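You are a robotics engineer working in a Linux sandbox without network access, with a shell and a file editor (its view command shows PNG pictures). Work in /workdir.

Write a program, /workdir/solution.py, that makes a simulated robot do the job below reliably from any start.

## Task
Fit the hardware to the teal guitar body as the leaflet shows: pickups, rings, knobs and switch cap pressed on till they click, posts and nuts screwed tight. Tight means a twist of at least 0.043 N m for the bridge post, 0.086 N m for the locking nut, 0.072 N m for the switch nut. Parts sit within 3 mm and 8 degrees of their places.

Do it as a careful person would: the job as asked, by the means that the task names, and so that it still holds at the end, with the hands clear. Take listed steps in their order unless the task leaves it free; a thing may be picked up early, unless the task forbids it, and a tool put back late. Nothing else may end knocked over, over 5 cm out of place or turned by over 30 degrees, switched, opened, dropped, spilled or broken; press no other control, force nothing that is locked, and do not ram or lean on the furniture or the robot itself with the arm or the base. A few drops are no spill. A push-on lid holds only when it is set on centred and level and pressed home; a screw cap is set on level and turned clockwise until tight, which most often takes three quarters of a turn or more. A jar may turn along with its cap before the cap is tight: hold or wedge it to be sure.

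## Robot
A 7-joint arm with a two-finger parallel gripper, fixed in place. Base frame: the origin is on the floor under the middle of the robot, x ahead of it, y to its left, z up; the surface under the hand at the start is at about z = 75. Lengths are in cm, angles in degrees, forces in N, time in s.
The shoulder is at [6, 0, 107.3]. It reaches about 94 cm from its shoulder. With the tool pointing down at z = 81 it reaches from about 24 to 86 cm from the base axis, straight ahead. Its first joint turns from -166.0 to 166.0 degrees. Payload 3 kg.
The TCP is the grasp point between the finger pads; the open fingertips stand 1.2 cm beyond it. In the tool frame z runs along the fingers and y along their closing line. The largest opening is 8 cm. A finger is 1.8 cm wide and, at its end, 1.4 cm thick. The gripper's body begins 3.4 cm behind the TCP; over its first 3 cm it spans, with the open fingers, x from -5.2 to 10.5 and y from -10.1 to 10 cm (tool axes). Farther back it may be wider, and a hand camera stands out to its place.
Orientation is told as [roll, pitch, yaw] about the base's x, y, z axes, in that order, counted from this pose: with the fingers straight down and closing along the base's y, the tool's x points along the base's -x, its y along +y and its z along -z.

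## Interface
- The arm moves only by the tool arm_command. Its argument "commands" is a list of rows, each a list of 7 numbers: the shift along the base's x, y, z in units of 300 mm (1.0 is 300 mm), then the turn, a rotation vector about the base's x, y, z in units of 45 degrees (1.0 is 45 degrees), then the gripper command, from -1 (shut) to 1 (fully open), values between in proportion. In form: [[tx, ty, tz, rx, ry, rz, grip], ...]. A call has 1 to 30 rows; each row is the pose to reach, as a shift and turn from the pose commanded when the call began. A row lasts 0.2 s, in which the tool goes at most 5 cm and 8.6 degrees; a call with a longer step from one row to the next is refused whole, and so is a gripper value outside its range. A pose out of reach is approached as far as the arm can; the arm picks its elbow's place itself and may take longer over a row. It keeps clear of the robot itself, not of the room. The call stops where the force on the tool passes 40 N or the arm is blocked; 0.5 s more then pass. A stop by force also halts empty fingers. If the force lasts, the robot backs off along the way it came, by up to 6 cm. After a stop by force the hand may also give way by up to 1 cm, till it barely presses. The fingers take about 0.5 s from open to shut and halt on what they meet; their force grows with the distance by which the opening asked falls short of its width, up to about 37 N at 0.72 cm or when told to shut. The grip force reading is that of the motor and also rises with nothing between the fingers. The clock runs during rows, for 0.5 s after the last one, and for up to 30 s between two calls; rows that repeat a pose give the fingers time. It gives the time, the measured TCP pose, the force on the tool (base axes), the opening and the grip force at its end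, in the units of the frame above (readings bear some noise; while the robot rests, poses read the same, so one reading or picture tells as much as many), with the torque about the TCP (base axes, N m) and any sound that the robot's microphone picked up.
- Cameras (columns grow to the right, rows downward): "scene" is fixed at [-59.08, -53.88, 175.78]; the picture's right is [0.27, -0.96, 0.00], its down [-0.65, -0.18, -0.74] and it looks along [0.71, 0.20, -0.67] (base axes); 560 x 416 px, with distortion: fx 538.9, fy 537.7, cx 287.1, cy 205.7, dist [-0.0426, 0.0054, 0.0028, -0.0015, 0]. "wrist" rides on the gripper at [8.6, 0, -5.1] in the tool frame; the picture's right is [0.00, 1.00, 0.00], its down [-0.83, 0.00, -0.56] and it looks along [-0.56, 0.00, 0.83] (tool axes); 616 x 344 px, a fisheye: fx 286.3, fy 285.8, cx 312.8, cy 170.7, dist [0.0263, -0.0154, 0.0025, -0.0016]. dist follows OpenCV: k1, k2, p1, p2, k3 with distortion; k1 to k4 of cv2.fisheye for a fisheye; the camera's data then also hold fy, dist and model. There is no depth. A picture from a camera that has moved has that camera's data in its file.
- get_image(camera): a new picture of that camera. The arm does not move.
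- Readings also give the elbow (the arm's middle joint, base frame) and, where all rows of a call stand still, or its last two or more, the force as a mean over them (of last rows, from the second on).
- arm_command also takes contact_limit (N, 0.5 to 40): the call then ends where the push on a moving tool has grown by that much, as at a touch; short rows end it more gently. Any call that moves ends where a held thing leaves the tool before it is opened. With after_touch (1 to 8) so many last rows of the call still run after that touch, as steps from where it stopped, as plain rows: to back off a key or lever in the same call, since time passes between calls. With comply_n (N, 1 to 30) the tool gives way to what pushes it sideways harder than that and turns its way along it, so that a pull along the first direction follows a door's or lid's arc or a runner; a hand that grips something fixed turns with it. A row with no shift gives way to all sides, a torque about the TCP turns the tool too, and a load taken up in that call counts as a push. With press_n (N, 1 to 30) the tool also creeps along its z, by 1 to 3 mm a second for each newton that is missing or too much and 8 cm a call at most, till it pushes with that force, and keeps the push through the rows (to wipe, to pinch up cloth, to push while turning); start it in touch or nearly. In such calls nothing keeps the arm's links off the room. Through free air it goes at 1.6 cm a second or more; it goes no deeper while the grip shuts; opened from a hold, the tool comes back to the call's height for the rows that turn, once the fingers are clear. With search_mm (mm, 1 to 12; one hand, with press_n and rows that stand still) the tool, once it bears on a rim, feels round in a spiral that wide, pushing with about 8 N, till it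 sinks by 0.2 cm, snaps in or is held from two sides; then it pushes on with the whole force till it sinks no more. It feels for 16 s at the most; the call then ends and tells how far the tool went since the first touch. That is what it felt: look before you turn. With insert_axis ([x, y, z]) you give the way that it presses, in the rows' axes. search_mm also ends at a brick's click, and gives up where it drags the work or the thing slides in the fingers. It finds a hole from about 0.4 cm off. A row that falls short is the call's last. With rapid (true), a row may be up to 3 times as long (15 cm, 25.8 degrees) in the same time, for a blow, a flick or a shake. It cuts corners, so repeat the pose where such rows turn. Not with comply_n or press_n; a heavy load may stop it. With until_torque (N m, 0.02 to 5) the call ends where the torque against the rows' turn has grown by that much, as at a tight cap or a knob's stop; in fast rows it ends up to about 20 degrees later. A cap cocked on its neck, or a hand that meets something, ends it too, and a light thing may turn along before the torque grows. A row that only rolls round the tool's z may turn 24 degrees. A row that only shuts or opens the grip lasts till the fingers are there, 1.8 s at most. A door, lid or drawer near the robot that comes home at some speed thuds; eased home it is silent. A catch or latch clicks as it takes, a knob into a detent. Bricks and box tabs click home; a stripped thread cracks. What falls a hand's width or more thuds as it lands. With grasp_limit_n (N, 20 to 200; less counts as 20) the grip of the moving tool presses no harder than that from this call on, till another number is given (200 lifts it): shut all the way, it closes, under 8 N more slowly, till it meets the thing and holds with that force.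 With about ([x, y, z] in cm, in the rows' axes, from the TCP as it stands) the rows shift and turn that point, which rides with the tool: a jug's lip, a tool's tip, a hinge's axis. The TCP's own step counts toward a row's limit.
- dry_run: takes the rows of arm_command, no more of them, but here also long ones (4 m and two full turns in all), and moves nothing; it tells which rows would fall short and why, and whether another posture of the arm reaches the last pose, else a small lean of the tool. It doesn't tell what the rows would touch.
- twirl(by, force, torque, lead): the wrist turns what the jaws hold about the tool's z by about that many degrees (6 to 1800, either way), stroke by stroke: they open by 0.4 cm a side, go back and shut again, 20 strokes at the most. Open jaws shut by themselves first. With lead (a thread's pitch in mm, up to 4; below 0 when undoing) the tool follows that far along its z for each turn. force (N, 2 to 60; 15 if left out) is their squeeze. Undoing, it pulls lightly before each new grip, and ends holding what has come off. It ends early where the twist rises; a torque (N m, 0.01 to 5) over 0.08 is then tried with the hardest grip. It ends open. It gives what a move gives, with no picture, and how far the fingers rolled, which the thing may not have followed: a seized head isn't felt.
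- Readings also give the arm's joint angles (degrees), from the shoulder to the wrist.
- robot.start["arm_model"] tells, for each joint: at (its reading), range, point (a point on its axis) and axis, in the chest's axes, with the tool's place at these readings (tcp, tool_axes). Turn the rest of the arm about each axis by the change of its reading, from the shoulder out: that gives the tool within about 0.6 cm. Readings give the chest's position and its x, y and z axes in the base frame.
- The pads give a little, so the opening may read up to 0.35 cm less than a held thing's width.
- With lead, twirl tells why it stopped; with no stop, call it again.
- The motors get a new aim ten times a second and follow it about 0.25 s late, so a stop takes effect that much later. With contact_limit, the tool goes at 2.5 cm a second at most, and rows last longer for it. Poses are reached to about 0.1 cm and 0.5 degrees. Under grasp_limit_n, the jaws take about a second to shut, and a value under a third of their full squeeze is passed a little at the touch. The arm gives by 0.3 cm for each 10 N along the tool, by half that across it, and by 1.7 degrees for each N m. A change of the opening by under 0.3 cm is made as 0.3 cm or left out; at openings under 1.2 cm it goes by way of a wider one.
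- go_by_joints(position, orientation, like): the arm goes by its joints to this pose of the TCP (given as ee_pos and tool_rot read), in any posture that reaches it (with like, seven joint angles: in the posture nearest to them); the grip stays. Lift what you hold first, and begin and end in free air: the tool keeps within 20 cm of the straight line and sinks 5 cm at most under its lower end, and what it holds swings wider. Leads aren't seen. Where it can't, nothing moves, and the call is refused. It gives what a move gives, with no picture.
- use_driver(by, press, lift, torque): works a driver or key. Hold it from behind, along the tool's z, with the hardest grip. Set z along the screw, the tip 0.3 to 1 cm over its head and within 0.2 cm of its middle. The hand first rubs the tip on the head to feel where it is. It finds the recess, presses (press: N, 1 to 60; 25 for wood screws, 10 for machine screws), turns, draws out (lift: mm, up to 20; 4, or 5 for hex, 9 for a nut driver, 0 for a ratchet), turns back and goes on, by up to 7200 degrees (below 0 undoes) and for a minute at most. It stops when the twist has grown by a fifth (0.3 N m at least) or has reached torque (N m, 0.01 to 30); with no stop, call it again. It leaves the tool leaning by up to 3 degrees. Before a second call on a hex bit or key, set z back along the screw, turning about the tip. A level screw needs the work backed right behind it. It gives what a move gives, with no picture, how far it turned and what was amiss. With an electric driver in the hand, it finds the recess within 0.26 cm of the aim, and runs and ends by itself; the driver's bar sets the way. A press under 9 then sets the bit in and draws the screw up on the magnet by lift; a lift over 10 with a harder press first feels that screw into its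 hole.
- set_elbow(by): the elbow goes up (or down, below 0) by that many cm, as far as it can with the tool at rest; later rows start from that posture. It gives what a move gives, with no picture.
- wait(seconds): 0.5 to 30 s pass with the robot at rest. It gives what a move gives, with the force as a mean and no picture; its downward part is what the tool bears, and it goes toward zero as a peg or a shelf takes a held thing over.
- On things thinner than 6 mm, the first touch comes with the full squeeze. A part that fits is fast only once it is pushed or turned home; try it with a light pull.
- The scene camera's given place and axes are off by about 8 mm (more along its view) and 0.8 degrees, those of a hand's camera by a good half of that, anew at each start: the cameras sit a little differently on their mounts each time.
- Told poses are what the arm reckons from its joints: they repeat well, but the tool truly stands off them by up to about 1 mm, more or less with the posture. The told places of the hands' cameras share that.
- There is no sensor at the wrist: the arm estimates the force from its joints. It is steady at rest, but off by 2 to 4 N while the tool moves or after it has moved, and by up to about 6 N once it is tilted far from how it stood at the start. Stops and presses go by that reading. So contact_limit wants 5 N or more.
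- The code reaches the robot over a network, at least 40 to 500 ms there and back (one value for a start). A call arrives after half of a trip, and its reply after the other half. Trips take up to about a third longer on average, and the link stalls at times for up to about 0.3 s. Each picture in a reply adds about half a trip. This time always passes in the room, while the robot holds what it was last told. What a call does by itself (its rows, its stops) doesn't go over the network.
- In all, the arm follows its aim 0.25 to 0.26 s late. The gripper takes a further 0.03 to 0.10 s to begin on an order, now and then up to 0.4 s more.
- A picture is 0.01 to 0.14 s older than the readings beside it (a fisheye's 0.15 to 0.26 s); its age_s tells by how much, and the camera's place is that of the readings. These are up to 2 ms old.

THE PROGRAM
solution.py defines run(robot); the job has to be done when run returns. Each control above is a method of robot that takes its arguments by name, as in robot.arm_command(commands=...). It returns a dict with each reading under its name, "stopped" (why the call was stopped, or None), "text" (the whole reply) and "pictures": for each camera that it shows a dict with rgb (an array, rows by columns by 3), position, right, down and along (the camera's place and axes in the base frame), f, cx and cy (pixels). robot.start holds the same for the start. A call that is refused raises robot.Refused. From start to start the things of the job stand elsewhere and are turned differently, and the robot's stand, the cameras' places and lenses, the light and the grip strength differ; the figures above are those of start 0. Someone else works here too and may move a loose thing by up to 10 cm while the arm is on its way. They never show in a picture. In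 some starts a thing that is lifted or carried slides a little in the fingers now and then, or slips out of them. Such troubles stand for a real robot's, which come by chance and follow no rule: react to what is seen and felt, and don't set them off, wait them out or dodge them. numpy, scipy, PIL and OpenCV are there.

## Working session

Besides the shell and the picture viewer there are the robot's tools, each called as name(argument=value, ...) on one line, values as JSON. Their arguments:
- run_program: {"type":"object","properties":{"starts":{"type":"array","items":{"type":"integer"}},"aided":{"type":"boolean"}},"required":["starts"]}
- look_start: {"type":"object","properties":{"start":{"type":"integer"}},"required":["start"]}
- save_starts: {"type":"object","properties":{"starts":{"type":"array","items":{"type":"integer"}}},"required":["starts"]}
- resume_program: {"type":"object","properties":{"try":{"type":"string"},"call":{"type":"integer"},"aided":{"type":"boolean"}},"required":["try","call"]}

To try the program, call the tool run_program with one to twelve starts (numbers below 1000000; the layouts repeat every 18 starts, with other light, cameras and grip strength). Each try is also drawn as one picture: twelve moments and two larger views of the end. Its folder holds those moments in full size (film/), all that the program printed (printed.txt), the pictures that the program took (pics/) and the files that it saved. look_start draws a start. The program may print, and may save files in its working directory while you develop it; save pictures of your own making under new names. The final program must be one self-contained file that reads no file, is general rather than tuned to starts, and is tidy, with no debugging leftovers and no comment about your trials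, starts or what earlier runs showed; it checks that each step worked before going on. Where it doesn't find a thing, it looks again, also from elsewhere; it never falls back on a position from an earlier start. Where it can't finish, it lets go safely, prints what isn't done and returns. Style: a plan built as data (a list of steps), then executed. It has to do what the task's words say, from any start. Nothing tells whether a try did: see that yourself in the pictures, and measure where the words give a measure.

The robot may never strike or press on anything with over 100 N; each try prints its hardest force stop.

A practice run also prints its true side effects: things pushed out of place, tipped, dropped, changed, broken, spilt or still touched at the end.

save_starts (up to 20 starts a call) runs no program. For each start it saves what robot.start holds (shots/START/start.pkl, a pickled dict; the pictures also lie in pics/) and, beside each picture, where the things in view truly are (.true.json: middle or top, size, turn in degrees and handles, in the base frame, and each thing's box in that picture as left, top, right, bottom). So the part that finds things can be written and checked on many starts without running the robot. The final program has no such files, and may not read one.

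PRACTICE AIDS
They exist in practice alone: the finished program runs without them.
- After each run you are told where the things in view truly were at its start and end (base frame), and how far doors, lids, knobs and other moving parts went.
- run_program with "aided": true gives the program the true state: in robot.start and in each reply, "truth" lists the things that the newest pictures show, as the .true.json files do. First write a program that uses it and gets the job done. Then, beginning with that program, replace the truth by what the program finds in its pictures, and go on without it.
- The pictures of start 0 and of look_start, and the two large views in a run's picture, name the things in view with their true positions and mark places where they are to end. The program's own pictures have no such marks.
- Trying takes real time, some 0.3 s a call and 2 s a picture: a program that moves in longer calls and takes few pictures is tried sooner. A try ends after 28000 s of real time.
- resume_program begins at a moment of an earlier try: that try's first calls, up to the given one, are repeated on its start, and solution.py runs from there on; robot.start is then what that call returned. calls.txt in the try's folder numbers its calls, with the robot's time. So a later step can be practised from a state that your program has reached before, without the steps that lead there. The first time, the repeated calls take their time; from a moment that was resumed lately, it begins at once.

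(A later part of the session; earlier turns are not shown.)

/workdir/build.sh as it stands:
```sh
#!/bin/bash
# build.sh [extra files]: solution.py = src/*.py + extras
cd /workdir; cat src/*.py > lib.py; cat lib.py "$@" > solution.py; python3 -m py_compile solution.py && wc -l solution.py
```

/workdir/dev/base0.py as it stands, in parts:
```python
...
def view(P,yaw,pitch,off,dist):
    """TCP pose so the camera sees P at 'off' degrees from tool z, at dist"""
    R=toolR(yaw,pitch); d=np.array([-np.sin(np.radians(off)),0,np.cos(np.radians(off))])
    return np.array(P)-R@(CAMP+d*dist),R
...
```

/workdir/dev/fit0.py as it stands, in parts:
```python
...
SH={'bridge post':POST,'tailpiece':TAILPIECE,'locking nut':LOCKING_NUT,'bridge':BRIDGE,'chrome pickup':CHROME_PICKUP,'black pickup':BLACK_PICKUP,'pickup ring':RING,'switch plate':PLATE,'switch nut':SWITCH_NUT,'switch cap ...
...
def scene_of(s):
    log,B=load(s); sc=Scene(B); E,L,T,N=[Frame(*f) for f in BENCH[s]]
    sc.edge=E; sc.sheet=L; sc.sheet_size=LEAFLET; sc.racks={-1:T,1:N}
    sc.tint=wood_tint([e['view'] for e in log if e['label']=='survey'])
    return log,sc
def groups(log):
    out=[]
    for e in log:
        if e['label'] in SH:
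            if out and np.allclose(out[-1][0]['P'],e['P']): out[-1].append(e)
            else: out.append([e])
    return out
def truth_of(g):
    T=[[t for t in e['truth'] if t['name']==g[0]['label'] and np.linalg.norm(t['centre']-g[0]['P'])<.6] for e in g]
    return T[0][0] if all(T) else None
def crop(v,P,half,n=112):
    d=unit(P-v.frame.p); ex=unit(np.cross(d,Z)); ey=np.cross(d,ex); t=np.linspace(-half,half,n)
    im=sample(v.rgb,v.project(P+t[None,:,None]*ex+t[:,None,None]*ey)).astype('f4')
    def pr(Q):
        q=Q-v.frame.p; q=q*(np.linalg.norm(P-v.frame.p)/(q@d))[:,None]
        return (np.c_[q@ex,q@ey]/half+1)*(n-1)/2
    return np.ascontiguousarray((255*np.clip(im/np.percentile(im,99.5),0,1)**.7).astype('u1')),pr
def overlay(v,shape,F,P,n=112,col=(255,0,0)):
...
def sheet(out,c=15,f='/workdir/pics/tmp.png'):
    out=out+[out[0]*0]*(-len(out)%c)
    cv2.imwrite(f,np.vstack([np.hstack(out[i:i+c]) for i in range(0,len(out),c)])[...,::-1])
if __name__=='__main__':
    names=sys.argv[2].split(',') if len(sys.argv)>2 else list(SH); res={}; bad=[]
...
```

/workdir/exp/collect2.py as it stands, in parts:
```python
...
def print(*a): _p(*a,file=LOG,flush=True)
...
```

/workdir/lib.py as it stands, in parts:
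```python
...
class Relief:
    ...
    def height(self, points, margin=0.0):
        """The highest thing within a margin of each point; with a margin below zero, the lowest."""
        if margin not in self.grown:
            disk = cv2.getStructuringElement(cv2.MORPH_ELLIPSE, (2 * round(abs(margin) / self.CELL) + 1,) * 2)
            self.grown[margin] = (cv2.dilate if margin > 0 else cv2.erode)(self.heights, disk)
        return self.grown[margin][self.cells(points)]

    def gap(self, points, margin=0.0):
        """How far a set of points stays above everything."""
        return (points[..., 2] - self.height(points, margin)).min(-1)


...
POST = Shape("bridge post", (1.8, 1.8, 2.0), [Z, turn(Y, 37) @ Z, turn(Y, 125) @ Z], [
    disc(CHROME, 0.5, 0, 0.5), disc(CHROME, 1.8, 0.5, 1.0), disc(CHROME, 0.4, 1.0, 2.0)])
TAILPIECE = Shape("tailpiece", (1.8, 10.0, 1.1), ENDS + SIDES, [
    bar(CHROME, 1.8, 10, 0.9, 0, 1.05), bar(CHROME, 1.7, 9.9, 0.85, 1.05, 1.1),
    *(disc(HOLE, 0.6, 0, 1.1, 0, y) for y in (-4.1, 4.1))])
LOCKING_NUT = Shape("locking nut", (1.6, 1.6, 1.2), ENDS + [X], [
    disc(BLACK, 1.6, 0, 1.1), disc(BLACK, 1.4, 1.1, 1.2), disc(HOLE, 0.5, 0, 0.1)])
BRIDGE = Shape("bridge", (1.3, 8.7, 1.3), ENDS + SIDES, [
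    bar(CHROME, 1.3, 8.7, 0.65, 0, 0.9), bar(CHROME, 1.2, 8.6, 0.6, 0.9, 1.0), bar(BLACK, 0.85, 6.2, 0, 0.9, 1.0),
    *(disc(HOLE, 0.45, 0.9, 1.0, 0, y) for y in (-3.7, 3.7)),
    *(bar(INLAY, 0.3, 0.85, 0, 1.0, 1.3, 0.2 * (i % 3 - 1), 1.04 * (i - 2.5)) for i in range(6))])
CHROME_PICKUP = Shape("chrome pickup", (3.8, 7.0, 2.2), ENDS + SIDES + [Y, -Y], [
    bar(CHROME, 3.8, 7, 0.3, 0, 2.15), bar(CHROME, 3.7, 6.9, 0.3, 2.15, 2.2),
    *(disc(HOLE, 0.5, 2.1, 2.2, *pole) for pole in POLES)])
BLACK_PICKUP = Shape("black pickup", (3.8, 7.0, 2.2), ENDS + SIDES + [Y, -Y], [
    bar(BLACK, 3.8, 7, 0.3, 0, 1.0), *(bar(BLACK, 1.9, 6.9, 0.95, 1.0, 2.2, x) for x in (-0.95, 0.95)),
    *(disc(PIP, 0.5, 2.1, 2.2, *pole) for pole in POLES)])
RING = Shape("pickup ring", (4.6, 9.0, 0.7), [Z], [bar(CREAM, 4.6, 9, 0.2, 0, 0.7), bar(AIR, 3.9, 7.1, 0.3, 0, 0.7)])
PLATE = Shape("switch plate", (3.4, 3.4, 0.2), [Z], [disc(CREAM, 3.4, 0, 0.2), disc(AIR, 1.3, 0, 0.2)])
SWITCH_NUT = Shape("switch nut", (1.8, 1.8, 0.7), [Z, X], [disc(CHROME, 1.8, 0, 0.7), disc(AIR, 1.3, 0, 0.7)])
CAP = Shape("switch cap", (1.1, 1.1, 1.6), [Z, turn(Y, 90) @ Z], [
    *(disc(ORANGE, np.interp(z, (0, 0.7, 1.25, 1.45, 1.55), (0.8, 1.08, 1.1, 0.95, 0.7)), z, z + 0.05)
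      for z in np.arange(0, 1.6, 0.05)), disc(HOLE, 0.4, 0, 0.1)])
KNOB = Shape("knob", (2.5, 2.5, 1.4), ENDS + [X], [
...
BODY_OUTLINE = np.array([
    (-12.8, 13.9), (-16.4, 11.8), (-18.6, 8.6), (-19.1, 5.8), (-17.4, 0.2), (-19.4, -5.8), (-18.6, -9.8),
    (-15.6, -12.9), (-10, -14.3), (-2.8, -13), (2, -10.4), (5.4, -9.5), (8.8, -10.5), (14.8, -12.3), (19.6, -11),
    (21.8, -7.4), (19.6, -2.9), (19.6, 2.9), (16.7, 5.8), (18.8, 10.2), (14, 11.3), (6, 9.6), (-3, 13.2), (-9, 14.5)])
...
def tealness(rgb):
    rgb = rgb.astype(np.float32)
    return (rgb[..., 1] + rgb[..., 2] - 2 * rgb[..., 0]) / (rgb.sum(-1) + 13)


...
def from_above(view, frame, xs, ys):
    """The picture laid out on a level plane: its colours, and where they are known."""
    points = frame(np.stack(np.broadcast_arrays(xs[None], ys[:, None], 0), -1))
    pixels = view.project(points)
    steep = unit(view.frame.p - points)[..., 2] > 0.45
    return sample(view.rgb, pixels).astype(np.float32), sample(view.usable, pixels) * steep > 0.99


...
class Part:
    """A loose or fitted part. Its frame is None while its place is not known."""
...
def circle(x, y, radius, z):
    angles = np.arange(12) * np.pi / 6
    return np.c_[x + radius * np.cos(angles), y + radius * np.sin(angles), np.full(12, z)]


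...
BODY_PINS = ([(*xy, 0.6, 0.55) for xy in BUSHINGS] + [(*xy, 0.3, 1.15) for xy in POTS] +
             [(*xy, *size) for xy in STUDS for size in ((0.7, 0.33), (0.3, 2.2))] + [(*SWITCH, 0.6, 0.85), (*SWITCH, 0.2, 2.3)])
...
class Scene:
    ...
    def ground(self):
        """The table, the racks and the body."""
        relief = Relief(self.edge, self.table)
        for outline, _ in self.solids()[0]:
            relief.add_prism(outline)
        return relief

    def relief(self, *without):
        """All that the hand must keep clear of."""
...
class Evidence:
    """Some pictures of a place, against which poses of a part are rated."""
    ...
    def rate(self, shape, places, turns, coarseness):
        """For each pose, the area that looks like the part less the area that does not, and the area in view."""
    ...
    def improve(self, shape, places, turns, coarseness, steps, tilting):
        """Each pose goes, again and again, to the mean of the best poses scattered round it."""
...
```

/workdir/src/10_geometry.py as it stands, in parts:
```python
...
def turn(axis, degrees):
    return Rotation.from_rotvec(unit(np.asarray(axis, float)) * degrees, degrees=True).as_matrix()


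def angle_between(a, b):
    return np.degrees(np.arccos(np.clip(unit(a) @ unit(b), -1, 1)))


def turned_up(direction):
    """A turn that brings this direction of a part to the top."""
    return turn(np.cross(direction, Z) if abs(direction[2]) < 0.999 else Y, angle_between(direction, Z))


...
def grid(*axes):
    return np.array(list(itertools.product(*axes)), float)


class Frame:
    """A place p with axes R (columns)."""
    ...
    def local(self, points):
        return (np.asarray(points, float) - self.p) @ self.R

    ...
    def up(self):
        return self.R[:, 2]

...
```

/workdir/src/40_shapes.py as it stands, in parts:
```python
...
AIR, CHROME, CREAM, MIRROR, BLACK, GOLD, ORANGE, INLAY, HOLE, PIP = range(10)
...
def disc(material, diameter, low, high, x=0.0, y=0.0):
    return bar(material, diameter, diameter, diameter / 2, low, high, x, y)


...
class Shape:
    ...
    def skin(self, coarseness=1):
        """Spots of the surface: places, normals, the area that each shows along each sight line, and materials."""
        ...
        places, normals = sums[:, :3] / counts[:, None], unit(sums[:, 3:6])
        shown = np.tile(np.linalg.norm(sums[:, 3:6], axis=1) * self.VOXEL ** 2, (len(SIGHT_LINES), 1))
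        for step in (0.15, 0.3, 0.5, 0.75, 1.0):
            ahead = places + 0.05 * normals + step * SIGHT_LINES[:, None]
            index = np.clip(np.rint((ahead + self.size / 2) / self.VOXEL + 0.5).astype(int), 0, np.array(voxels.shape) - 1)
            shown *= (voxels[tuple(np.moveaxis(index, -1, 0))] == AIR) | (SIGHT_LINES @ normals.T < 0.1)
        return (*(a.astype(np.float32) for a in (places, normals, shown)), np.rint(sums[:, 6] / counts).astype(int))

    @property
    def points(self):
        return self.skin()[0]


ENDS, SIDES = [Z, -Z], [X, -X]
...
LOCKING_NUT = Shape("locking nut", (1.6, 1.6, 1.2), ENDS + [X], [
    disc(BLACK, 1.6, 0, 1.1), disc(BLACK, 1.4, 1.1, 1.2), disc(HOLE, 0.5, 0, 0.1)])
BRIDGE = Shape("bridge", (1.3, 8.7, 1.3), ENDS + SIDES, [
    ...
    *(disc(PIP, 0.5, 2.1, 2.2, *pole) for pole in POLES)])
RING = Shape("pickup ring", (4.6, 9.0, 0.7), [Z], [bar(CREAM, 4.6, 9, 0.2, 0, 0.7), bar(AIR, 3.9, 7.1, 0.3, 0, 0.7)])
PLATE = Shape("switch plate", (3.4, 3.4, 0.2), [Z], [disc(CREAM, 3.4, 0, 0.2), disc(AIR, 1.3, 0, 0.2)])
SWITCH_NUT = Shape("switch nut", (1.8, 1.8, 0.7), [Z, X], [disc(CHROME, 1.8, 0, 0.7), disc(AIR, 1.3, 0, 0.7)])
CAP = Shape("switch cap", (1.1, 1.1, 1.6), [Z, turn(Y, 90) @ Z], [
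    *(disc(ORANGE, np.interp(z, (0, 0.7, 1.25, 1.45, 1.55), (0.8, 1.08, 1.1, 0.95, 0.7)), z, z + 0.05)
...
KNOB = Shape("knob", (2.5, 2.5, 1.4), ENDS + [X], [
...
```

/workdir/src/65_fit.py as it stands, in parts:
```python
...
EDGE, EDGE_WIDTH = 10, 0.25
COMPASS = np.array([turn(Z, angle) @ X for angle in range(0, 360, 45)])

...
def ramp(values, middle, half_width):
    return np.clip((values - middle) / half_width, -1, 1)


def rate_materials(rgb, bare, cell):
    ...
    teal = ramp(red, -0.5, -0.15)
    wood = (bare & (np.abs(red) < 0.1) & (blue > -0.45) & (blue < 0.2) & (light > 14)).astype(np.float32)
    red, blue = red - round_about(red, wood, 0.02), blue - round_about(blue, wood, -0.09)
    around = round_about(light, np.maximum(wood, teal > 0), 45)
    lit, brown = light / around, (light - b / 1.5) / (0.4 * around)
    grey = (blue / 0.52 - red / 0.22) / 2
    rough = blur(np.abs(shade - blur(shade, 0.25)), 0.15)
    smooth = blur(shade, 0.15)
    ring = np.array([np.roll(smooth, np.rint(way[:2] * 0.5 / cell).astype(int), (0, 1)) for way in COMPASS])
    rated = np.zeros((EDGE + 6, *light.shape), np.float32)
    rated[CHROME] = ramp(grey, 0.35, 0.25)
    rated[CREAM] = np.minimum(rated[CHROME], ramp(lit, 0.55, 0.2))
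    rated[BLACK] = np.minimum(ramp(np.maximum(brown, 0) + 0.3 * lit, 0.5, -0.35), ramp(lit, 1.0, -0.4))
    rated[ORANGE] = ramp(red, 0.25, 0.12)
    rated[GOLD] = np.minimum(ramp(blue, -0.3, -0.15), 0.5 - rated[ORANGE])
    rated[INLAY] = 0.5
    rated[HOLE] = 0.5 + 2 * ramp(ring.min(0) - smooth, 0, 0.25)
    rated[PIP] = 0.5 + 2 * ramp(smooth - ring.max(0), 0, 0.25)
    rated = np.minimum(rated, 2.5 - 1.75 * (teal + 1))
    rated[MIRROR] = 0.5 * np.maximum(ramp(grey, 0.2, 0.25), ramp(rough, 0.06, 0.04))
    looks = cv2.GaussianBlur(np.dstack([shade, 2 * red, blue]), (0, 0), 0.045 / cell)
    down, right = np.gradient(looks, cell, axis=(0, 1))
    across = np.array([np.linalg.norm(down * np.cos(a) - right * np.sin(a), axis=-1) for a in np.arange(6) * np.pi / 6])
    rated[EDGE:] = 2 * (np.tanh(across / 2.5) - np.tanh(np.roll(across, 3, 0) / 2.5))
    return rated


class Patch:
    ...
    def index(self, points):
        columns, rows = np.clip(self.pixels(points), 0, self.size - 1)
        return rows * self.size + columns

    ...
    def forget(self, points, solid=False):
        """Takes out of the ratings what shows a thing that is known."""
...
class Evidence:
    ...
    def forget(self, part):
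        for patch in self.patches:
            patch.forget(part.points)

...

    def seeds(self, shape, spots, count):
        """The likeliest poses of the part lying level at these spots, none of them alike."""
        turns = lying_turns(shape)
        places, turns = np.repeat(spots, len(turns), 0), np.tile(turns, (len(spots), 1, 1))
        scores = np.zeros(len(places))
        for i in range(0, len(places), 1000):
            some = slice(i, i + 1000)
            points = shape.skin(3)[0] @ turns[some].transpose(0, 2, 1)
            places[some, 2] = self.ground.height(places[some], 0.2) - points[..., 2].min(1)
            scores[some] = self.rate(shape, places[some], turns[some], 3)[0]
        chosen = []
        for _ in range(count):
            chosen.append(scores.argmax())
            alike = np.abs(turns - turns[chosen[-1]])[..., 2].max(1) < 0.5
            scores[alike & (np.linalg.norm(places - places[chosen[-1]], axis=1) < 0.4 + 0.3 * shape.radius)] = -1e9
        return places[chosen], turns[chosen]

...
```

View /workdir/pics/tmp2.png

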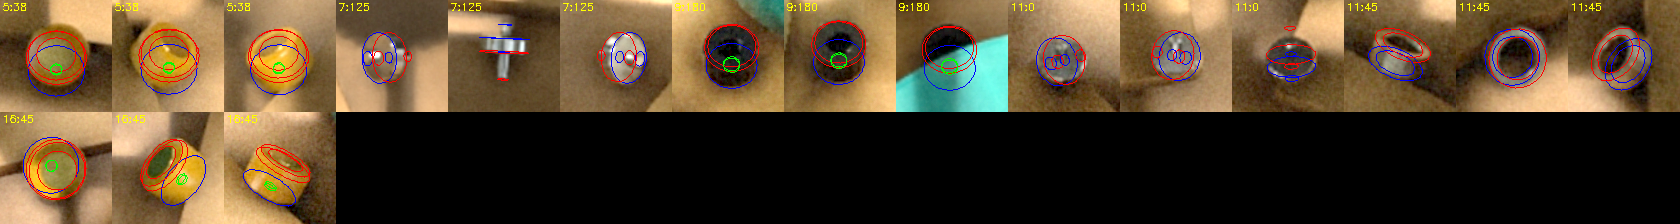

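```bash
cd /workdir/dev && export OMP_NUM_THREADS=1 && cat > fit2.py <<'E'
from fit0 import *
out=[]
for s,name,tilt in eval(sys.argv[1]):
    log,sc=scene_of(s)
    for g in groups(log):
        t=truth_of(g)
        if g[0]['label']!=name or t is None or t['tilt']!=tilt: continue
        sh=SH[name]; P=np.array(t['centre']); ev=Evidence([e['view'] for e in g],sc,P,sh.radius+3,.05)
        print(s,name,t,[r.local(P).round(2) for r in sc.racks.values()])
        seeds=ev.seeds(sh,P+[.2,-.15,0]+grid(*[np.arange(-.6,.7,.3)]*2,[0]),8)
        print(' seeds',(seeds[0]-P)[:,2].round(1),np.degrees(np.arccos(seeds[1][:,2,2].clip(-1,1))).round())
        for tl in (0,1):
            p,R,m=ev.improve(sh,*seeds,2,np.geomspace(.35,.08,10),tl); p,R,m=ev.improve(sh,p,R,1,np.geomspace(.12,.02,10),tl)
            a=ev.rate(sh,p,R,1); print(tl,(p-P)[:,2].round(1),np.degrees(np.arccos(R[:,2,2].clip(-1,1))).round(),m.round(1),a[0].round(1),a[1].round(1))
        for x in g: out+=[crop(x['view'],P,sh.radius+.4,200)[0],overlay(x['view'],sh,Frame(p[0],R[0]),P,200)]
sheet(out,6)
E
python fit2.py "[(5,'control knob',38),(9,'locking nut',180),(11,'bridge post',0)]"
```

```text
5 control knob {'name': 'control knob', 'centre': [35.0, -30.1, 76.3], 'size': [2.5, 2.5, 1.4], 'yaw': -71.0, 'tilt': 38, 'foot_top_z': [74.8, 77.8]} [array([-9.22,  8.67,  0.17]), array([-75.99,   9.47,   0.17])]
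 seeds [-0.6 -0.1 -0.1 -0.1 -0.1 -0.1 -0.6 -0.1] [  0.  90.  90.  90.  90.  90. 180.  90.]
0 [-0.5 -0.1 -0.  -0.1 -0.  -0.1 -0.1 -0.5] [  0.  90.  90.  90.  90.  90.  90. 180.] [11.  10.7 10.2  9.8  9.8  9.7  9.3  8.6] [10.7 10.7 10.2  9.8  9.8  9.7  9.3  8.6] [17.  14.3 13.9 14.2 14.2 14.5 14.1 17.3]
1 [-0.4 -0.  -0.  -0.2 -0.  -0.1  0.1  0. ] [  5.  78.  79. 154. 103. 101. 100.  99.] [11.2 11.1 11.1 10.4 10.3 10.2  9.3  9.1] [10.9 11.1 11.1 10.5 10.3 10.2  9.3  9.1] [17.  14.7 14.5 17.  14.8 14.7 15.  14.6]
9 locking nut {'name': 'locking nut', 'centre': [53.5, -14.9, 75.6], 'size': [1.6, 1.6, 1.2], 'yaw': -83.0, 'tilt': 180, 'foot_top_z': [75.0, 76.2]} [array([11.02, -4.9 , -0.5 ]), array([-55.13,  -7.57,  -0.5 ])]
 seeds [-0.  -0.   0.1  0.1  0.1  0.1  0.1  0.1] [  0. 180.  90.  90.  90.  90.  90.  90.]
0 [0.1 0.  0.1 0.1 0.1 0.1 0.1 0.1] [  0. 180.  90.  90.  90.  90.  90.  90.] [8.1 7.9 6.8 6.8 6.8 6.8 6.7 6.6] [8.  7.9 6.8 6.8 6.8 6.8 6.7 6.6] [7.  7.  6.6 6.3 6.5 6.4 6.4 6.4]
1 [0.1 0.  0.1 0.1 0.1 0.1 0.1 0.1] [  2. 175.  85.  89.  84.  92.  88.  89.] [8.3 8.1 7.1 7.  6.9 6.8 6.7 6.7] [8.2 8.1 7.2 7.  6.9 6.8 6.7 6.7] [7.  6.9 6.5 6.7 6.7 6.4 6.6 6.4]
11 bridge post {'name': 'bridge post', 'centre': [8.3, -48.1, 77.1], 'size': [1.8, 1.8, 2.0], 'yaw': 87.0, 'tilt': 0, 'foot_top_z': [76.1, 78.2]} [array([-7.07, 13.75,  0.96]), array([-75.8 ,  25.6 ,   0.96])]
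 seeds [-0.1 -0.1 -0.1 -0.3 -0.3 -0.3 -0.3 -0.3] [ 37.  37.  37. 125. 125. 125. 125. 125.]
0 [-0.  -0.  -0.  -0.3 -0.3 -0.3 -0.3 -0.3] [ 37.  37.  37. 125. 125. 125. 125. 125.] [7.6 7.2 7.  6.4 6.3 6.3 6.2 5.7] [7.5 7.1 6.8 6.4 6.3 6.3 6.2 5.7] [7.6 7.6 7.5 6.9 7.  6.9 7.  7.1]
1 [ 0.  -0.  -0.  -0.4 -0.5 -0.5 -0.3 -0.3] [  7.  14.  11. 156. 159. 155. 135. 132.] [8.8 8.8 8.6 8.2 8.1 8.1 7.1 6.7] [8.6 8.6 8.5 8.2 8.1 8.2 7.3 6.7] [8.1 8.1 8.1 8.  8.  7.9 7.4 7.3]
11 bridge post {'name': 'bridge post', 'centre': [24.4, -43.5, 77.1], 'size': [1.8, 1.8, 2.0], 'yaw': 124.0, 'tilt': 0, 'foot_top_z': [76.1, 78.2]} [array([7.55, 5.59, 0.96]), array([-62.64,  15.25,   0.96])]
 seeds [ 0.  -0.1 -0.1 -0.1 -0.3 -0.1 -0.3 -0.3] [  0.  37.  37.  37. 125.  37. 125. 125.]
0 [ 0.   0.  -0.  -0.  -0.  -0.3 -0.3 -0.3] [  0.  37.  37.  37.  37. 125. 125. 125.] [8.9 7.3 7.3 7.  6.8 6.5 6.4 5.6] [8.7 7.2 7.2 6.9 6.6 6.5 6.4 5.6] [8.1 7.6 7.5 7.6 7.6 7.  7.  7. ]
1 [ 0.1  0.   0.   0.   0.  -0.3 -0.3 -0.4] [  6.   7.   8.   6.   6. 140. 137. 141.] [9.2 9.1 9.1 9.  9.  7.6 7.5 7.4] [9.  8.9 8.9 8.8 8.8 7.7 7.5 7.4] [8.1 8.2 8.  8.1 8.  7.6 7.5 7.6]
```

View /workdir/pics/tmp.png

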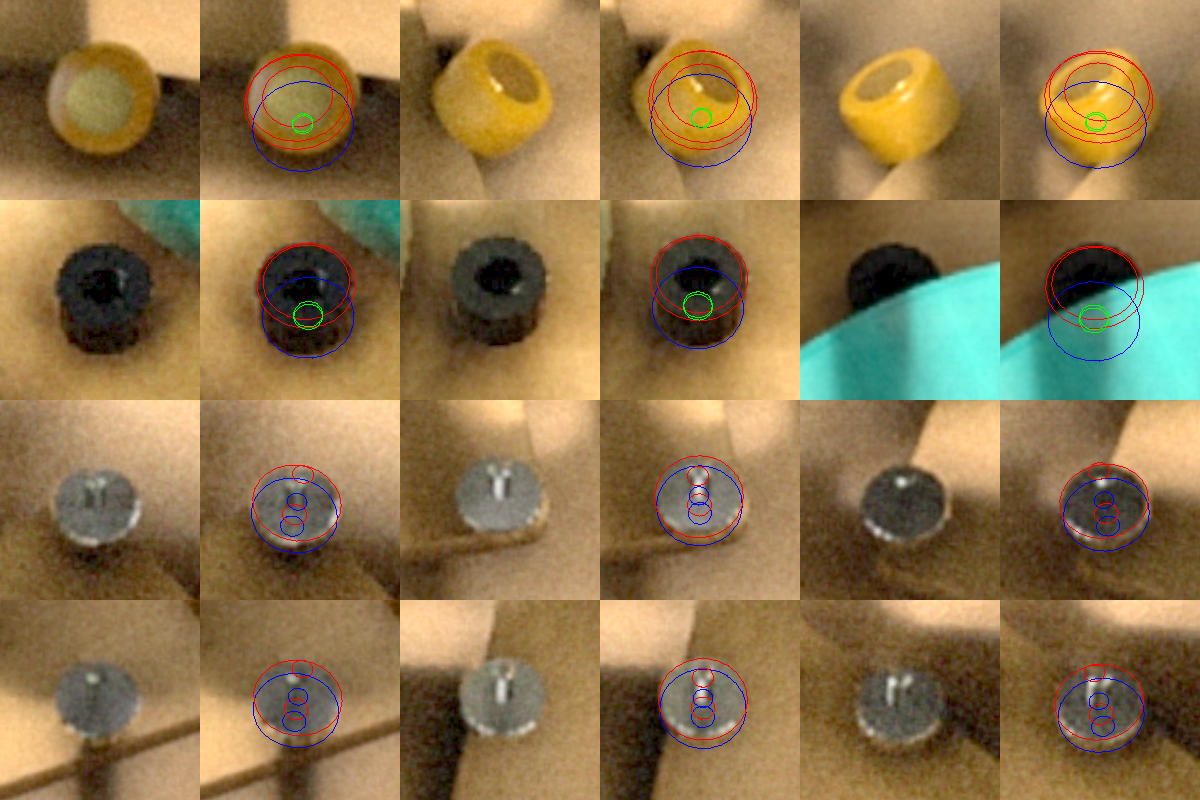

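```bash
cd /workdir && python - <<'E'
s=open('src/40_shapes.py').read()
s=s.replace("disc(GOLD, 2.5, 0, 1.2), disc(GOLD, 2.3, 1.2, 1.4), disc(INLAY, 1.6, 1.3, 1.4), disc(HOLE, 0.5, 0, 0.1)])",
"*(disc(GOLD, diameter, 0, high) for diameter, high in ((2.5, 0.6), (2.4, 1.1), (2.3, 1.3), (2.15, 1.4))),\n    disc(INLAY, 1.5, 1.3, 1.4), disc(HOLE, 0.5, 0, 0.1)])")
s=s.replace("disc(BLACK, 1.6, 0, 1.1), disc(BLACK, 1.4, 1.1, 1.2), disc(HOLE, 0.5, 0, 0.1)","disc(BLACK, 1.6, 0, 1.2), disc(HOLE, 0.55, 0, 0.1)")
open('src/40_shapes.py','w').write(s)
s=open('src/65_fit.py').read()
s=s.replace("rated[INLAY] = 0.5\n","rated[INLAY] = 0.5 - 0.4 * np.maximum(rated[GOLD], 0)\n")
s=s.replace("way[:2] * 0.5 / cell","way[:2] * 0.53 / cell")
s=s.replace("""    rated[HOLE] = 0.5 + 2 * ramp(ring.min(0) - smooth, 0, 0.25)
    rated[PIP] = 0.5 + 2 * ramp(smooth - ring.max(0), 0, 0.25)
""","""    for material, standing_out in ((HOLE, ring.min(0) - smooth), (PIP, smooth - ring.max(0))):
        rated[material] = 0.5 + 2 * ramp(cv2.dilate(standing_out, np.ones((int(0.2 / cell) | 1,) * 2)), 0.08, 0.2)
""")
a=s.index("    def seeds("); 
s=s[:a]+'''    def seeds(self, shape, spots, up, count):
        """The likeliest poses, none of them alike, of the part at these spots with this direction of it on top."""
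        yaws = np.arange(0, 180, 10) if not shape.round else [0] if abs(up[2]) > 0.99 else np.arange(0, 360, 45)
        turns = np.array([turn(Z, yaw) @ turned_up(up) for yaw in yaws])
        places, turns = np.repeat(spots, len(turns), 0), np.tile(turns, (len(spots), 1, 1))
        scores = np.zeros(len(places))
        for i in range(0, len(places), 1000):
            some = slice(i, i + 1000)
            points = shape.skin(3)[0] @ turns[some].transpose(0, 2, 1)
            places[some, 2] = self.ground.height(places[some], 0.2) - points[..., 2].min(1)
            places[some, 2] -= np.minimum(self.ground.gap(points + places[some, None], -0.2), 0) / 2
            scores[some] = self.rate(shape, places[some], turns[some], 3)[0]
        chosen = []
        while len(chosen) < count and scores.max() > -1e9:
            chosen.append(scores.argmax())
            alike = np.abs(turns - turns[chosen[-1]]).max((1, 2)) < 0.8
            scores[alike & (np.linalg.norm(places - places[chosen[-1]], axis=1) < 0.5 + 0.3 * shape.radius)] = -1e9
        return places[chosen], turns[chosen]

    def search(self, shape, spots, count=2):
        """The best pose of the part at or near any of these spots, its merit, and its merit for each cm2 in view.

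        A pose that leans on something has to fit clearly better than one of the part's own rests.
        """
        leaning = [turn(Y, 45) @ Z, turn(Y, 135) @ Z] * shape.round
        seeds = [self.seeds(shape, spots, up, count) for up in [*shape.rests, *leaning]]
        found = []
        for tilting, some in ((False, seeds[:len(shape.rests)]), (True, seeds)):
            places, turns, _ = self.improve(shape, *map(np.concatenate, zip(*some)), 2, np.geomspace(0.35, 0.08, 10), tilting)
            places, turns, merits = self.improve(shape, places[:4], turns[:4], 1, np.geomspace(0.12, 0.02, 10), tilting)
            frame, area = Frame(places[0], turns[0]), self.rate(shape, places[:1], turns[:1], 1)[1][0] + 1e-6
            doubt = 0 if not tilting else 0.04 if shape.lean(frame) > 7 and self.uneven(shape, frame) else 0.25
            found.append((merits[0] - area * doubt, frame, merits[0], merits[0] / area))
        return max(found, key=lambda entry: entry[0])[1:]

    def uneven(self, shape, frame):
        return np.ptp(self.relief.height(frame(shape.points), 0.2)) > 0.3
'''
open('src/65_fit.py','w').write(s)
s=open('src/40_shapes.py').read()
s=s.replace("""    @property
    def points(self):""","""    def lean(self, frame):
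        \"\"\"How far the part in this frame is tilted from the nearest of its rests.\"\"\"
        if self.round:
            return min(abs(angle_between(frame.up, Z) - angle_between(rest, Z)) for rest in self.rests)
        return min(angle_between(frame.R[2], rest) for rest in self.rests)

    @property
    def points(self):""")
s=s.replace("[Z, X], [disc(CHROME, 1.8, 0, 0.7)","ENDS + [X], [disc(CHROME, 1.8, 0, 0.7)").replace("""(3.4, 3.4, 0.2), [Z],""","(3.4, 3.4, 0.2), ENDS,").replace("(4.6, 9.0, 0.7), [Z],","(4.6, 9.0, 0.7), ENDS,").replace("[Z, turn(Y, 90) @ Z]","[Z, X]")
open('src/40_shapes.py','w').write(s)
E
./build.sh; cd dev;  export OMP_NUM_THREADS=1; (python fit0.py "range(18)" "locking nut,bridge post,control knob,switch nut,switch cap" > /tmp/a.txt; cp ../pics/tmp.png ../pics/tmp2.png) &  cd /workdir/dev; export OMP_NUM_THREADS=1; sleep 20; python fit0.py "range(18)" "bridge,tailpiece,black pickup,chrome pickup,pickup ring,switch plate"; wait; cat /tmp/a.txt
```

```text
1047 solution.py
4 bridge 0 err [-0.01  0.23  0.08] 11 0.3 q 0.86
7 black pickup 23 err [ 0.14  0.21 -0.5 ] -23 -1.4 q 0.81
14 bridge 22 err [ 0.14 -0.11  0.05] -6 3.4 q 0.81
tailpiece      18 xy 0.12/0.24 z 0.04+-0.06 tilt 0.0 yaw 0.3 q 1.07 min 0.98 t 0.1 0.5
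bridge         18 xy 0.14/0.24 z 0.07+-0.05 tilt 0.0 yaw 0.3 q 0.84 min 0.75 t 0.1 0.6
chrome pickup  18 xy 0.13/0.24 z 0.04+-0.06 tilt 0.0 yaw 0.4 q 0.93 min 0.82 t 0.1 1.2
pickup ring    36 xy 0.09/0.27 z 0.04+-0.06 tilt 0.0 yaw 0.3 q 1.42 min 1.26 t 0.1 0.4
black pickup   18 xy 0.13/0.28 z 0.01+-0.13 tilt 0.0 yaw 0.5 q 1.09 min 0.81 t 0.1 1.3
switch plate   18 xy 0.09/0.27 z 0.03+-0.06 tilt 0.0 yaw 0.0 q 1.46 min 1.40 t 0.1 0.3
7 bridge post 125 err [0.31 0.   0.15] 0 0 q 0.87
16 control knob 45 err [-0.01 -0.22 -0.26] -2 0 q 0.98
control knob   41 xy 0.14/0.27 z 0.07+-0.10 tilt 0.0 yaw 0.0 q 0.99 min 0.60 t 0.1 0.5
locking nut    35 xy 0.13/0.22 z -0.05+-0.05 tilt 0.0 yaw 0.0 q 1.10 min 0.91 t 0.1 0.3
bridge post    36 xy 0.15/0.31 z 0.05+-0.06 tilt 0.0 yaw 0.0 q 1.17 min 0.85 t 0.1 0.3
switch cap     18 xy 0.11/0.27 z 0.01+-0.06 tilt 0.0 yaw 0.0 q 1.46 min 1.37 t 0.0 0.3
switch nut     17 xy 0.13/0.25 z 0.04+-0.07 tilt 0.0 yaw 0.0 q 1.34 min 1.08 t 0.0 0.4
```

```bash
cd /workdir && python - <<'E'
s=open('src/65_fit.py').read()
s=s.replace("""        leaning = [turn(Y, 45) @ Z, turn(Y, 135) @ Z] * shape.round
        seeds = [self.seeds(shape, spots, up, count) for up in [*shape.rests, *leaning]]
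""","""        leaning = [turn(Y, 45), turn(Y, 135)] if shape.round else [turn(axis, 20) for axis in (X, -X, Y, -Y)]
        step_near = np.ptp(self.ground.height(spots[0] + shape.radius * COMPASS, 0.2)) > 0.3
        seeds = [self.seeds(shape, spots, up, count) for up in [*shape.rests, *(np.array(leaning * step_near).reshape(-1, 3, 3) @ Z)]]
""").replace("leaning * step_near","leaning * int(step_near)")
s+='''
    def scan(self, shape, spots):
        """Like search, among many spots."""
        seeds = self.seeds(shape, spots, Z, 8)
        places, _, merits = self.improve(shape, *seeds, 2, np.geomspace(0.35, 0.08, 6), False)
        rivals = [place for place, merit in zip(places, merits)
                  if merit > 0.7 * merits[0] and np.linalg.norm(place - places[0]) > shape.radius]
        return max((self.search(shape, place + NEARBY, 1) for place in [places[0]] + rivals[:2]), key=lambda found: found[1])
'''
s=s.replace("COMPASS = np","NEARBY = grid(*[(0, -0.3, 0.3, -0.6, 0.6)] * 2, [0])\nCOMPASS = np")
open('src/65_fit.py','w').write(s)
E
./build.sh; cat > dev/inv0.py <<'E'
from fit0 import *
ORDER={-1:[KNOB]*3+[TAILPIECE,BRIDGE]+[LOCKING_NUT]*2+[POST]*2,1:[CAP,BLACK_PICKUP,CHROME_PICKUP,RING,RING,PLATE,SWITCH_NUT]}
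NM={v:k for k,v in SH.items()}
if __name__=='__main__':
  Q={};bad=[]
  for s in eval(sys.argv[1]):
    log,sc=scene_of(s); vs=[e for e in log if e['label']=='survey']; t0=time.time()
    for side,V in ((1,vs[:6]),(-1,vs[6:])):
        T=[t for e in V for t in e['truth']]+[t for e in log for t in e['truth']]
        c=sc.racks[side].p+[0,0,.3]
        ev=Evidence([e['view'] for e in V],sc,c,24,.1)
        spots=sc.racks[side](grid(np.arange(-14,14.1,.5),np.arange(-19,19.1,.5),[0])); spots=spots[ev.ground.height(spots,.2)<sc.table+3]
        for sh in ORDER[side]+list({x:0 for x in ORDER[side] if x.round}):
            F,m,q=ev.scan(sh,spots); extra=sum(p.shape is sh for p in sc.parts)>=ORDER[side].count(sh)
            t=min([t for t in T if t['name']==NM[sh]],key=lambda t:np.linalg.norm(t['centre']-F.p)); d=np.linalg.norm(t['centre']-F.p)
            if extra: Q.setdefault('x '+sh.name,[]).append((q,m)); continue
            p=Part(sh,side,F); sc.parts.append(p); ev.forget(p); tilt=angle_between(F.up,Z); dt=tilt-t['tilt']
            if sh in (RING,PLATE,SWITCH_NUT): dt=min(tilt,180-tilt)-min(t['tilt'],180-t['tilt'])
            if d>.45 or abs(dt)>15 or q<.5:
                print(s,sh.name,t['tilt'],'d',round(d,2),round(dt),'q',round(q,2),round(m,1))
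                for x in V: im=overlay(x['view'],sh,F,F.p); cv2.putText(im,'%d:%d'%(s,t['tilt']),(2,10),0,.35,(255,255,0),1); bad.append(im)
            if d<.45: Q.setdefault(sh.name,[]).append((q,m))
    Q.setdefault('time',[]).append((time.time()-t0,0))
  for n,q in sorted(Q.items()): print(n.ljust(16),np.percentile(q,(0,50,100),0).T.round(2).tolist())
  if bad: sheet(bad,12,sys.argv[2])
E
cd dev; export OMP_NUM_THREADS=1; python inv0.py "range(9)" ../pics/tmp.png > /tmp/a.txt & cd /workdir/dev; export OMP_NUM_THREADS=1;  python inv0.py "range(9,18)" ../pics/tmp2.png; wait; cat /tmp/a.txt
```

```text
1057 solution.py
9 switch nut 90 d 26.03 -19 q 1.01 7.6
10 switch nut 0 d 22.59 65 q 0.98 8.4
10 knob 38 d 0.17 104 q 1.08 30.7
10 knob 0 d 9.11 90 q 0.88 11.7
10 bridge 15 d 24.14 108 q 0.38 24.2
11 switch nut 45 d 15.98 -45 q 0.7 0.6
11 bridge 90 d 6.92 31 q 0.44 28.1
12 knob 0 d 25.54 40 q 0.74 11.5
12 bridge post 125 d 16.25 -66 q 0.15 2.0
13 knob 0 d 8.15 0 q 1.05 30.8
13 bridge 180 d 13.49 -62 q 0.51 32.3
13 bridge post 46 d 19.16 -9 q 0.69 6.3
13 bridge post 46 d 22.35 -9 q 0.8 5.9
14 knob 0 d 6.65 0 q 0.91 25.7
14 bridge 22 d 17.25 158 q 0.9 14.9
15 switch nut 48 d 39.13 29 q 0.9 6.9
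15 bridge post 125 d 10.55 15 q 0.58 7.6
16 knob 45 d 20.55 -45 q 0.88 29.7
16 bridge post 125 d 21.76 2 q 0.53 7.5
17 switch nut 49 d 23.33 41 q 0.88 7.6
17 knob 0 d 14.89 135 q 1.05 30.4
17 tailpiece 15 d 0.47 0 q 0.73 61.5
black pickup     [[0.77, 1.0, 1.05], [86.26, 113.34, 164.83]]
bridge           [[0.53, 0.63, 0.83], [34.73, 38.09, 52.03]]
bridge post      [[0.81, 1.0, 1.19], [7.3, 12.6, 16.84]]
chrome pickup    [[0.65, 0.69, 0.84], [73.9, 90.84, 122.52]]
knob             [[0.78, 0.97, 1.19], [11.06, 22.47, 30.77]]
locking nut      [[0.82, 0.95, 1.19], [7.96, 11.5, 16.03]]
pickup ring      [[1.13, 1.26, 1.5], [87.23, 116.71, 140.56]]
switch cap       [[1.22, 1.32, 1.46], [6.31, 11.83, 13.78]]
switch nut       [[0.69, 0.97, 1.15], [6.36, 9.12, 12.18]]
switch plate     [[1.31, 1.41, 1.48], [27.79, 39.5, 48.33]]
tailpiece        [[0.72, 0.88, 1.09], [60.5, 81.47, 93.61]]
time             [[30.67, 31.95, 36.13], [0.0, 0.0, 0.0]]
x bridge post    [[0.17, 0.46, 0.66], [0.27, 5.1, 9.68]]
x knob           [[0.71, 3.35, 25418.44], [0.03, 0.24, 0.88]]
x locking nut    [[0.2, 0.68, 1.2], [0.46, 2.02, 5.34]]
x switch cap     [[1.15, 4.54, 31236.4], [0.02, 0.09, 0.3]]
x switch nut     [[0.88, 0.92, 1.51], [0.05, 4.94, 8.56]]
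x switch plate   [[0.51, 1.2, 2.78], [0.46, 0.69, 11.18]]
0 switch nut 180 d 36.0 52 q 0.87 4.4
2 knob 41 d 0.1 99 q 1.11 27.1
3 knob 0 d 8.76 180 q 1.01 30.0
3 knob 33 d 0.21 114 q 1.05 23.7
3 bridge 90 d 24.86 28 q 0.52 30.6
4 switch cap 90 d 9.65 -48 q 1.73 0.2
4 knob 0 d 22.43 137 q 1.09 15.6
6 switch nut 0 d 29.56 90 q 0.74 3.7
6 knob 0 d 11.52 43 q 1.02 23.2
6 bridge 0 d 19.71 121 q 0.47 28.2
6 locking nut 0 d 0.24 90 q 0.68 7.4
6 locking nut 0 d 0.26 90 q 0.69 6.3
7 chrome pickup 17 d 0.24 -1 q 0.45 52.5
7 switch nut 0 d 39.28 76 q 0.92 7.1
7 knob 0 d 17.44 139 q 0.88 18.5
7 bridge 0 d 15.83 117 q 0.6 37.9
7 bridge post 0 d 27.28 125 q 1.02 8.1
8 chrome pickup 19 d 0.2 -1 q 0.43 66.1
8 knob 0 d 15.54 0 q 0.86 24.0
8 locking nut 90 d 0.13 -90 q 0.77 9.5
black pickup     [[0.77, 0.89, 1.09], [91.3, 121.7, 169.45]]
bridge           [[0.61, 0.64, 0.72], [37.53, 44.17, 48.34]]
bridge post      [[0.71, 0.95, 1.27], [7.96, 10.56, 16.46]]
chrome pickup    [[0.43, 0.7, 0.83], [52.48, 94.43, 120.41]]
knob             [[0.88, 1.0, 1.11], [17.71, 26.61, 33.08]]
locking nut      [[0.68, 0.96, 1.14], [6.31, 9.51, 14.47]]
pickup ring      [[1.08, 1.35, 1.5], [77.79, 111.86, 132.1]]
switch cap       [[1.02, 1.15, 1.24], [7.3, 10.16, 12.74]]
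switch nut       [[0.86, 1.15, 1.26], [6.56, 9.35, 12.47]]
switch plate     [[1.32, 1.41, 1.46], [28.04, 40.53, 43.01]]
tailpiece        [[0.85, 0.88, 0.95], [51.96, 71.45, 101.67]]
time             [[29.24, 32.7, 34.81], [0.0, 0.0, 0.0]]
x bridge post    [[0.03, 0.52, 2.11], [0.37, 3.24, 6.66]]
x knob           [[1.84, 3.17, 7.6], [0.18, 0.26, 0.68]]
x locking nut    [[0.47, 0.75, 9.84], [0.23, 2.04, 4.26]]
x switch cap     [[3.35, 6915.76, 115526.08], [0.01, 0.05, 0.25]]
x switch nut     [[0.55, 0.9, 2.52], [0.22, 2.47, 5.14]]
x switch plate   [[0.47, 1.1, 3.23], [0.38, 1.3, 16.15]]/workdir/dev/fit0.py:26: RuntimeWarning: invalid value encountered in divide
  return np.ascontiguousarray((255*np.clip(im/np.percentile(im,99.5),0,1)**.7).astype('u1')),pr
/workdir/dev/fit0.py:26: RuntimeWarning: invalid value encountered in cast
  return np.ascontiguousarray((255*np.clip(im/np.percentile(im,99.5),0,1)**.7).astype('u1')),pr
/workdir/dev/fit0.py:26: RuntimeWarning: invalid value encountered in divide
  return np.ascontiguousarray((255*np.clip(im/np.percentile(im,99.5),0,1)**.7).astype('u1')),pr
/workdir/dev/fit0.py:26: RuntimeWarning: invalid value encountered in cast
  return np.ascontiguousarray((255*np.clip(im/np.percentile(im,99.5),0,1)**.7).astype('u1')),pr
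```

View /workdir/pics/tmp2.png

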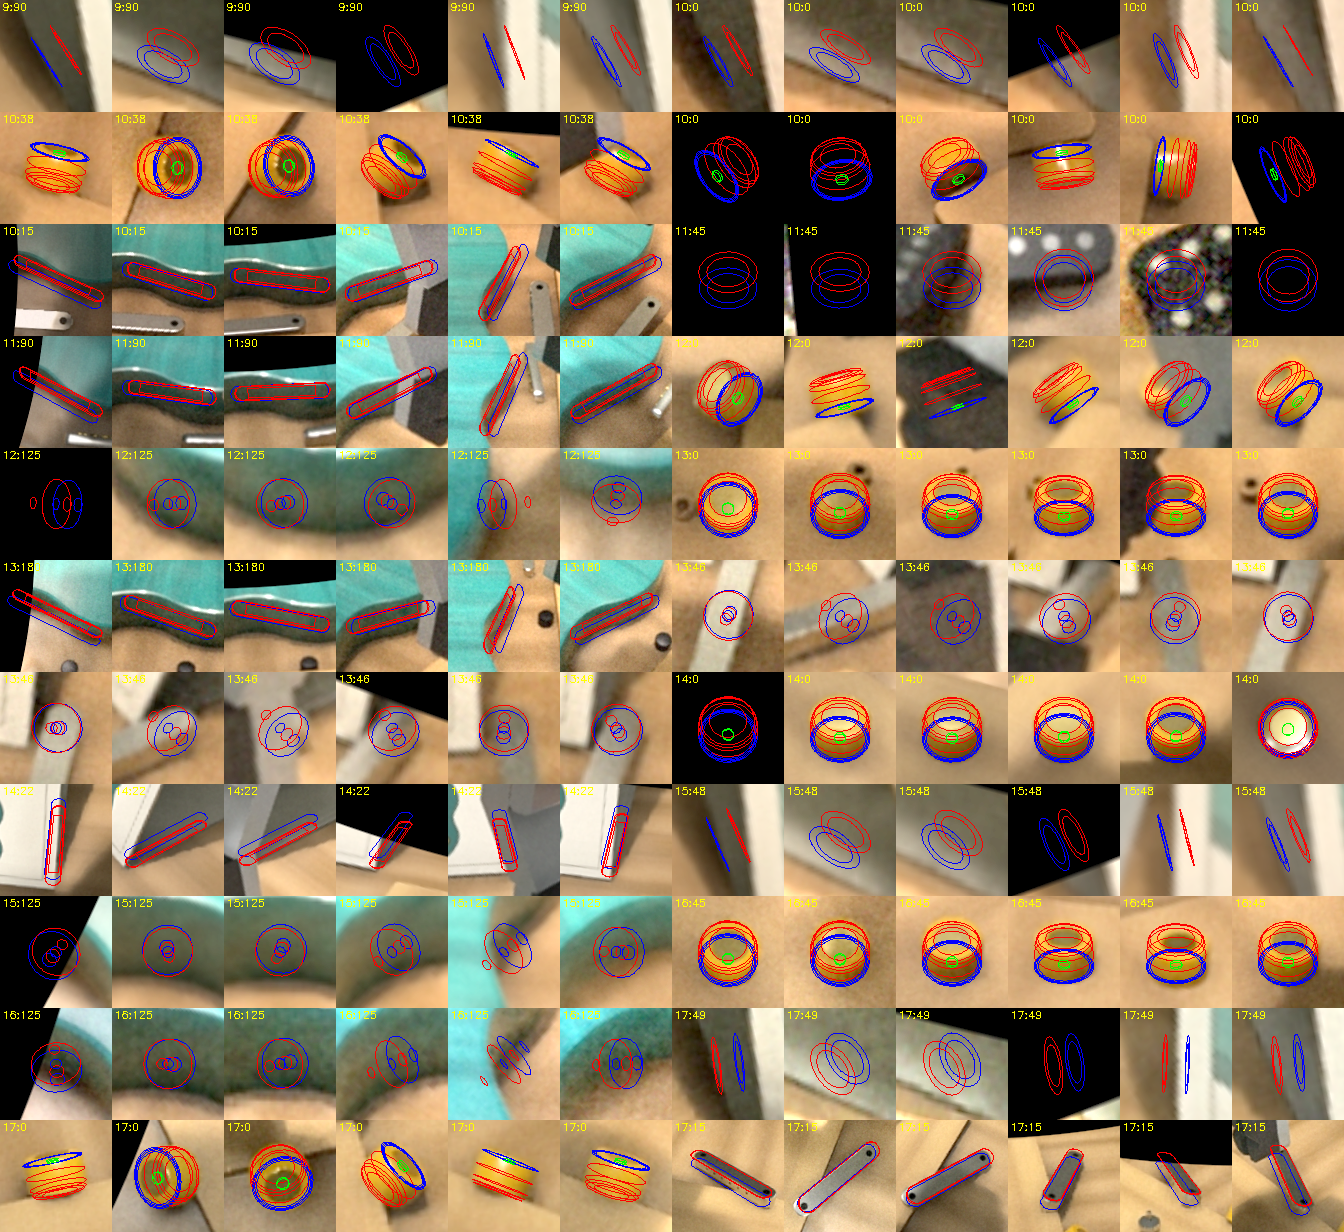

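```bash
cd /workdir/dev && export OMP_NUM_THREADS=1 && cat > ol.py <<'E'
from fit0 import *
xs=np.arange(-23,25,.05); ys=np.arange(-17,17,.05)
A=np.zeros((len(ys),len(xs))); N=A*0; C=np.zeros((*A.shape,3)); M=A*0
for s in (0,2,3,5,8,9,14,15,17):
    log,sc=scene_of(s)
    for e in log[:19]:
        v=e['view']; rgb,k=from_above(v,sc.body@Frame((0,0,-.3)),xs,ys)
        P=sc.body(np.stack(np.broadcast_arrays(xs[None],ys[:,None],0),-1)); d=np.linalg.norm(P-v.frame.p,axis=-1); k&=d<36
        A+=(tealness(rgb)>.15)*k; N+=k
        rgb,k=from_above(v,sc.body,xs,ys); w=k/d**4; C+=rgb/np.percentile(rgb[k],90)*w[...,None] if k.sum()>100 else 0; M+=w
m=A/np.maximum(N,1); mask=cv2.morphologyEx(np.uint8(m>.7),cv2.MORPH_OPEN,np.ones((7,7),'u1'))
c=max(cv2.findContours(mask,cv2.RETR_EXTERNAL,cv2.CHAIN_APPROX_NONE)[0],key=cv2.contourArea)
p=cv2.approxPolyDP(c,2.6,True)[:,0]; print(len(p),[tuple(x) for x in (p*.05+[xs[0],ys[0]]).round(1).tolist()])
im=np.ascontiguousarray(np.clip(C/(M[...,None]+1e-12)*220,0,255).astype('u1')); cv2.polylines(im,[p],True,(255,0,0),1)
cv2.polylines(im,[np.rint((BODY_OUTLINE-[xs[0],ys[0]])/.05).astype('i4')],True,(255,255,0),1)
for x,y,r,h in BODY_PINS: cv2.circle(im,(int((x-xs[0])/.05),int((y-ys[0])/.05)),int(r/.05),(255,0,255),1)
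cv2.imwrite('../pics/tmp.png',im[...,::-1])
E
python ol.py
```

```text
68 [(-18.6, -9.6), (-19.4, -7.5), (-19.4, -4.8), (-18.8, -3.0), (-17.8, -1.3), (-17.6, 0.2), (-17.8, 2.2), (-19.0, 4.2), (-19.2, 5.2), (-19.2, 7.2), (-18.7, 8.7), (-17.4, 10.6), (-15.8, 12.2), (-14.5, 13.2), (-12.4, 14.1), (-10.3, 14.5), (-7.4, 14.3), (-5.3, 14.0), (-2.8, 13.2), (0.3, 11.8), (0.3, 11.5), (-0.2, 11.5), (-0.3, 11.0), (-0.8, 10.7), (0.6, 9.9), (1.2, 10.0), (1.5, 10.4), (2.3, 10.0), (2.4, 10.5), (2.8, 10.5), (4.6, 9.7), (6.8, 9.5), (8.2, 9.7), (11.6, 10.9), (14.2, 11.2), (17.7, 11.0), (18.8, 10.4), (18.8, 9.7), (17.3, 7.5), (16.8, 6.2), (16.8, 5.0), (17.7, 3.4), (17.7, 3.0), (15.0, 2.9), (14.6, 2.5), (14.6, 1.9), (14.8, -2.6), (15.2, -2.9), (19.6, -2.9), (20.1, -3.0), (21.7, -6.5), (21.8, -8.0), (21.4, -9.4), (20.1, -10.7), (18.7, -11.6), (16.2, -12.4), (13.5, -12.4), (10.4, -11.6), (6.8, -9.9), (4.8, -9.8), (2.6, -10.4), (-2.4, -13.1), (-4.4, -13.8), (-7.2, -14.3), (-10.6, -14.4), (-13.4, -13.9), (-15.7, -12.9), (-17.0, -11.8)]
```

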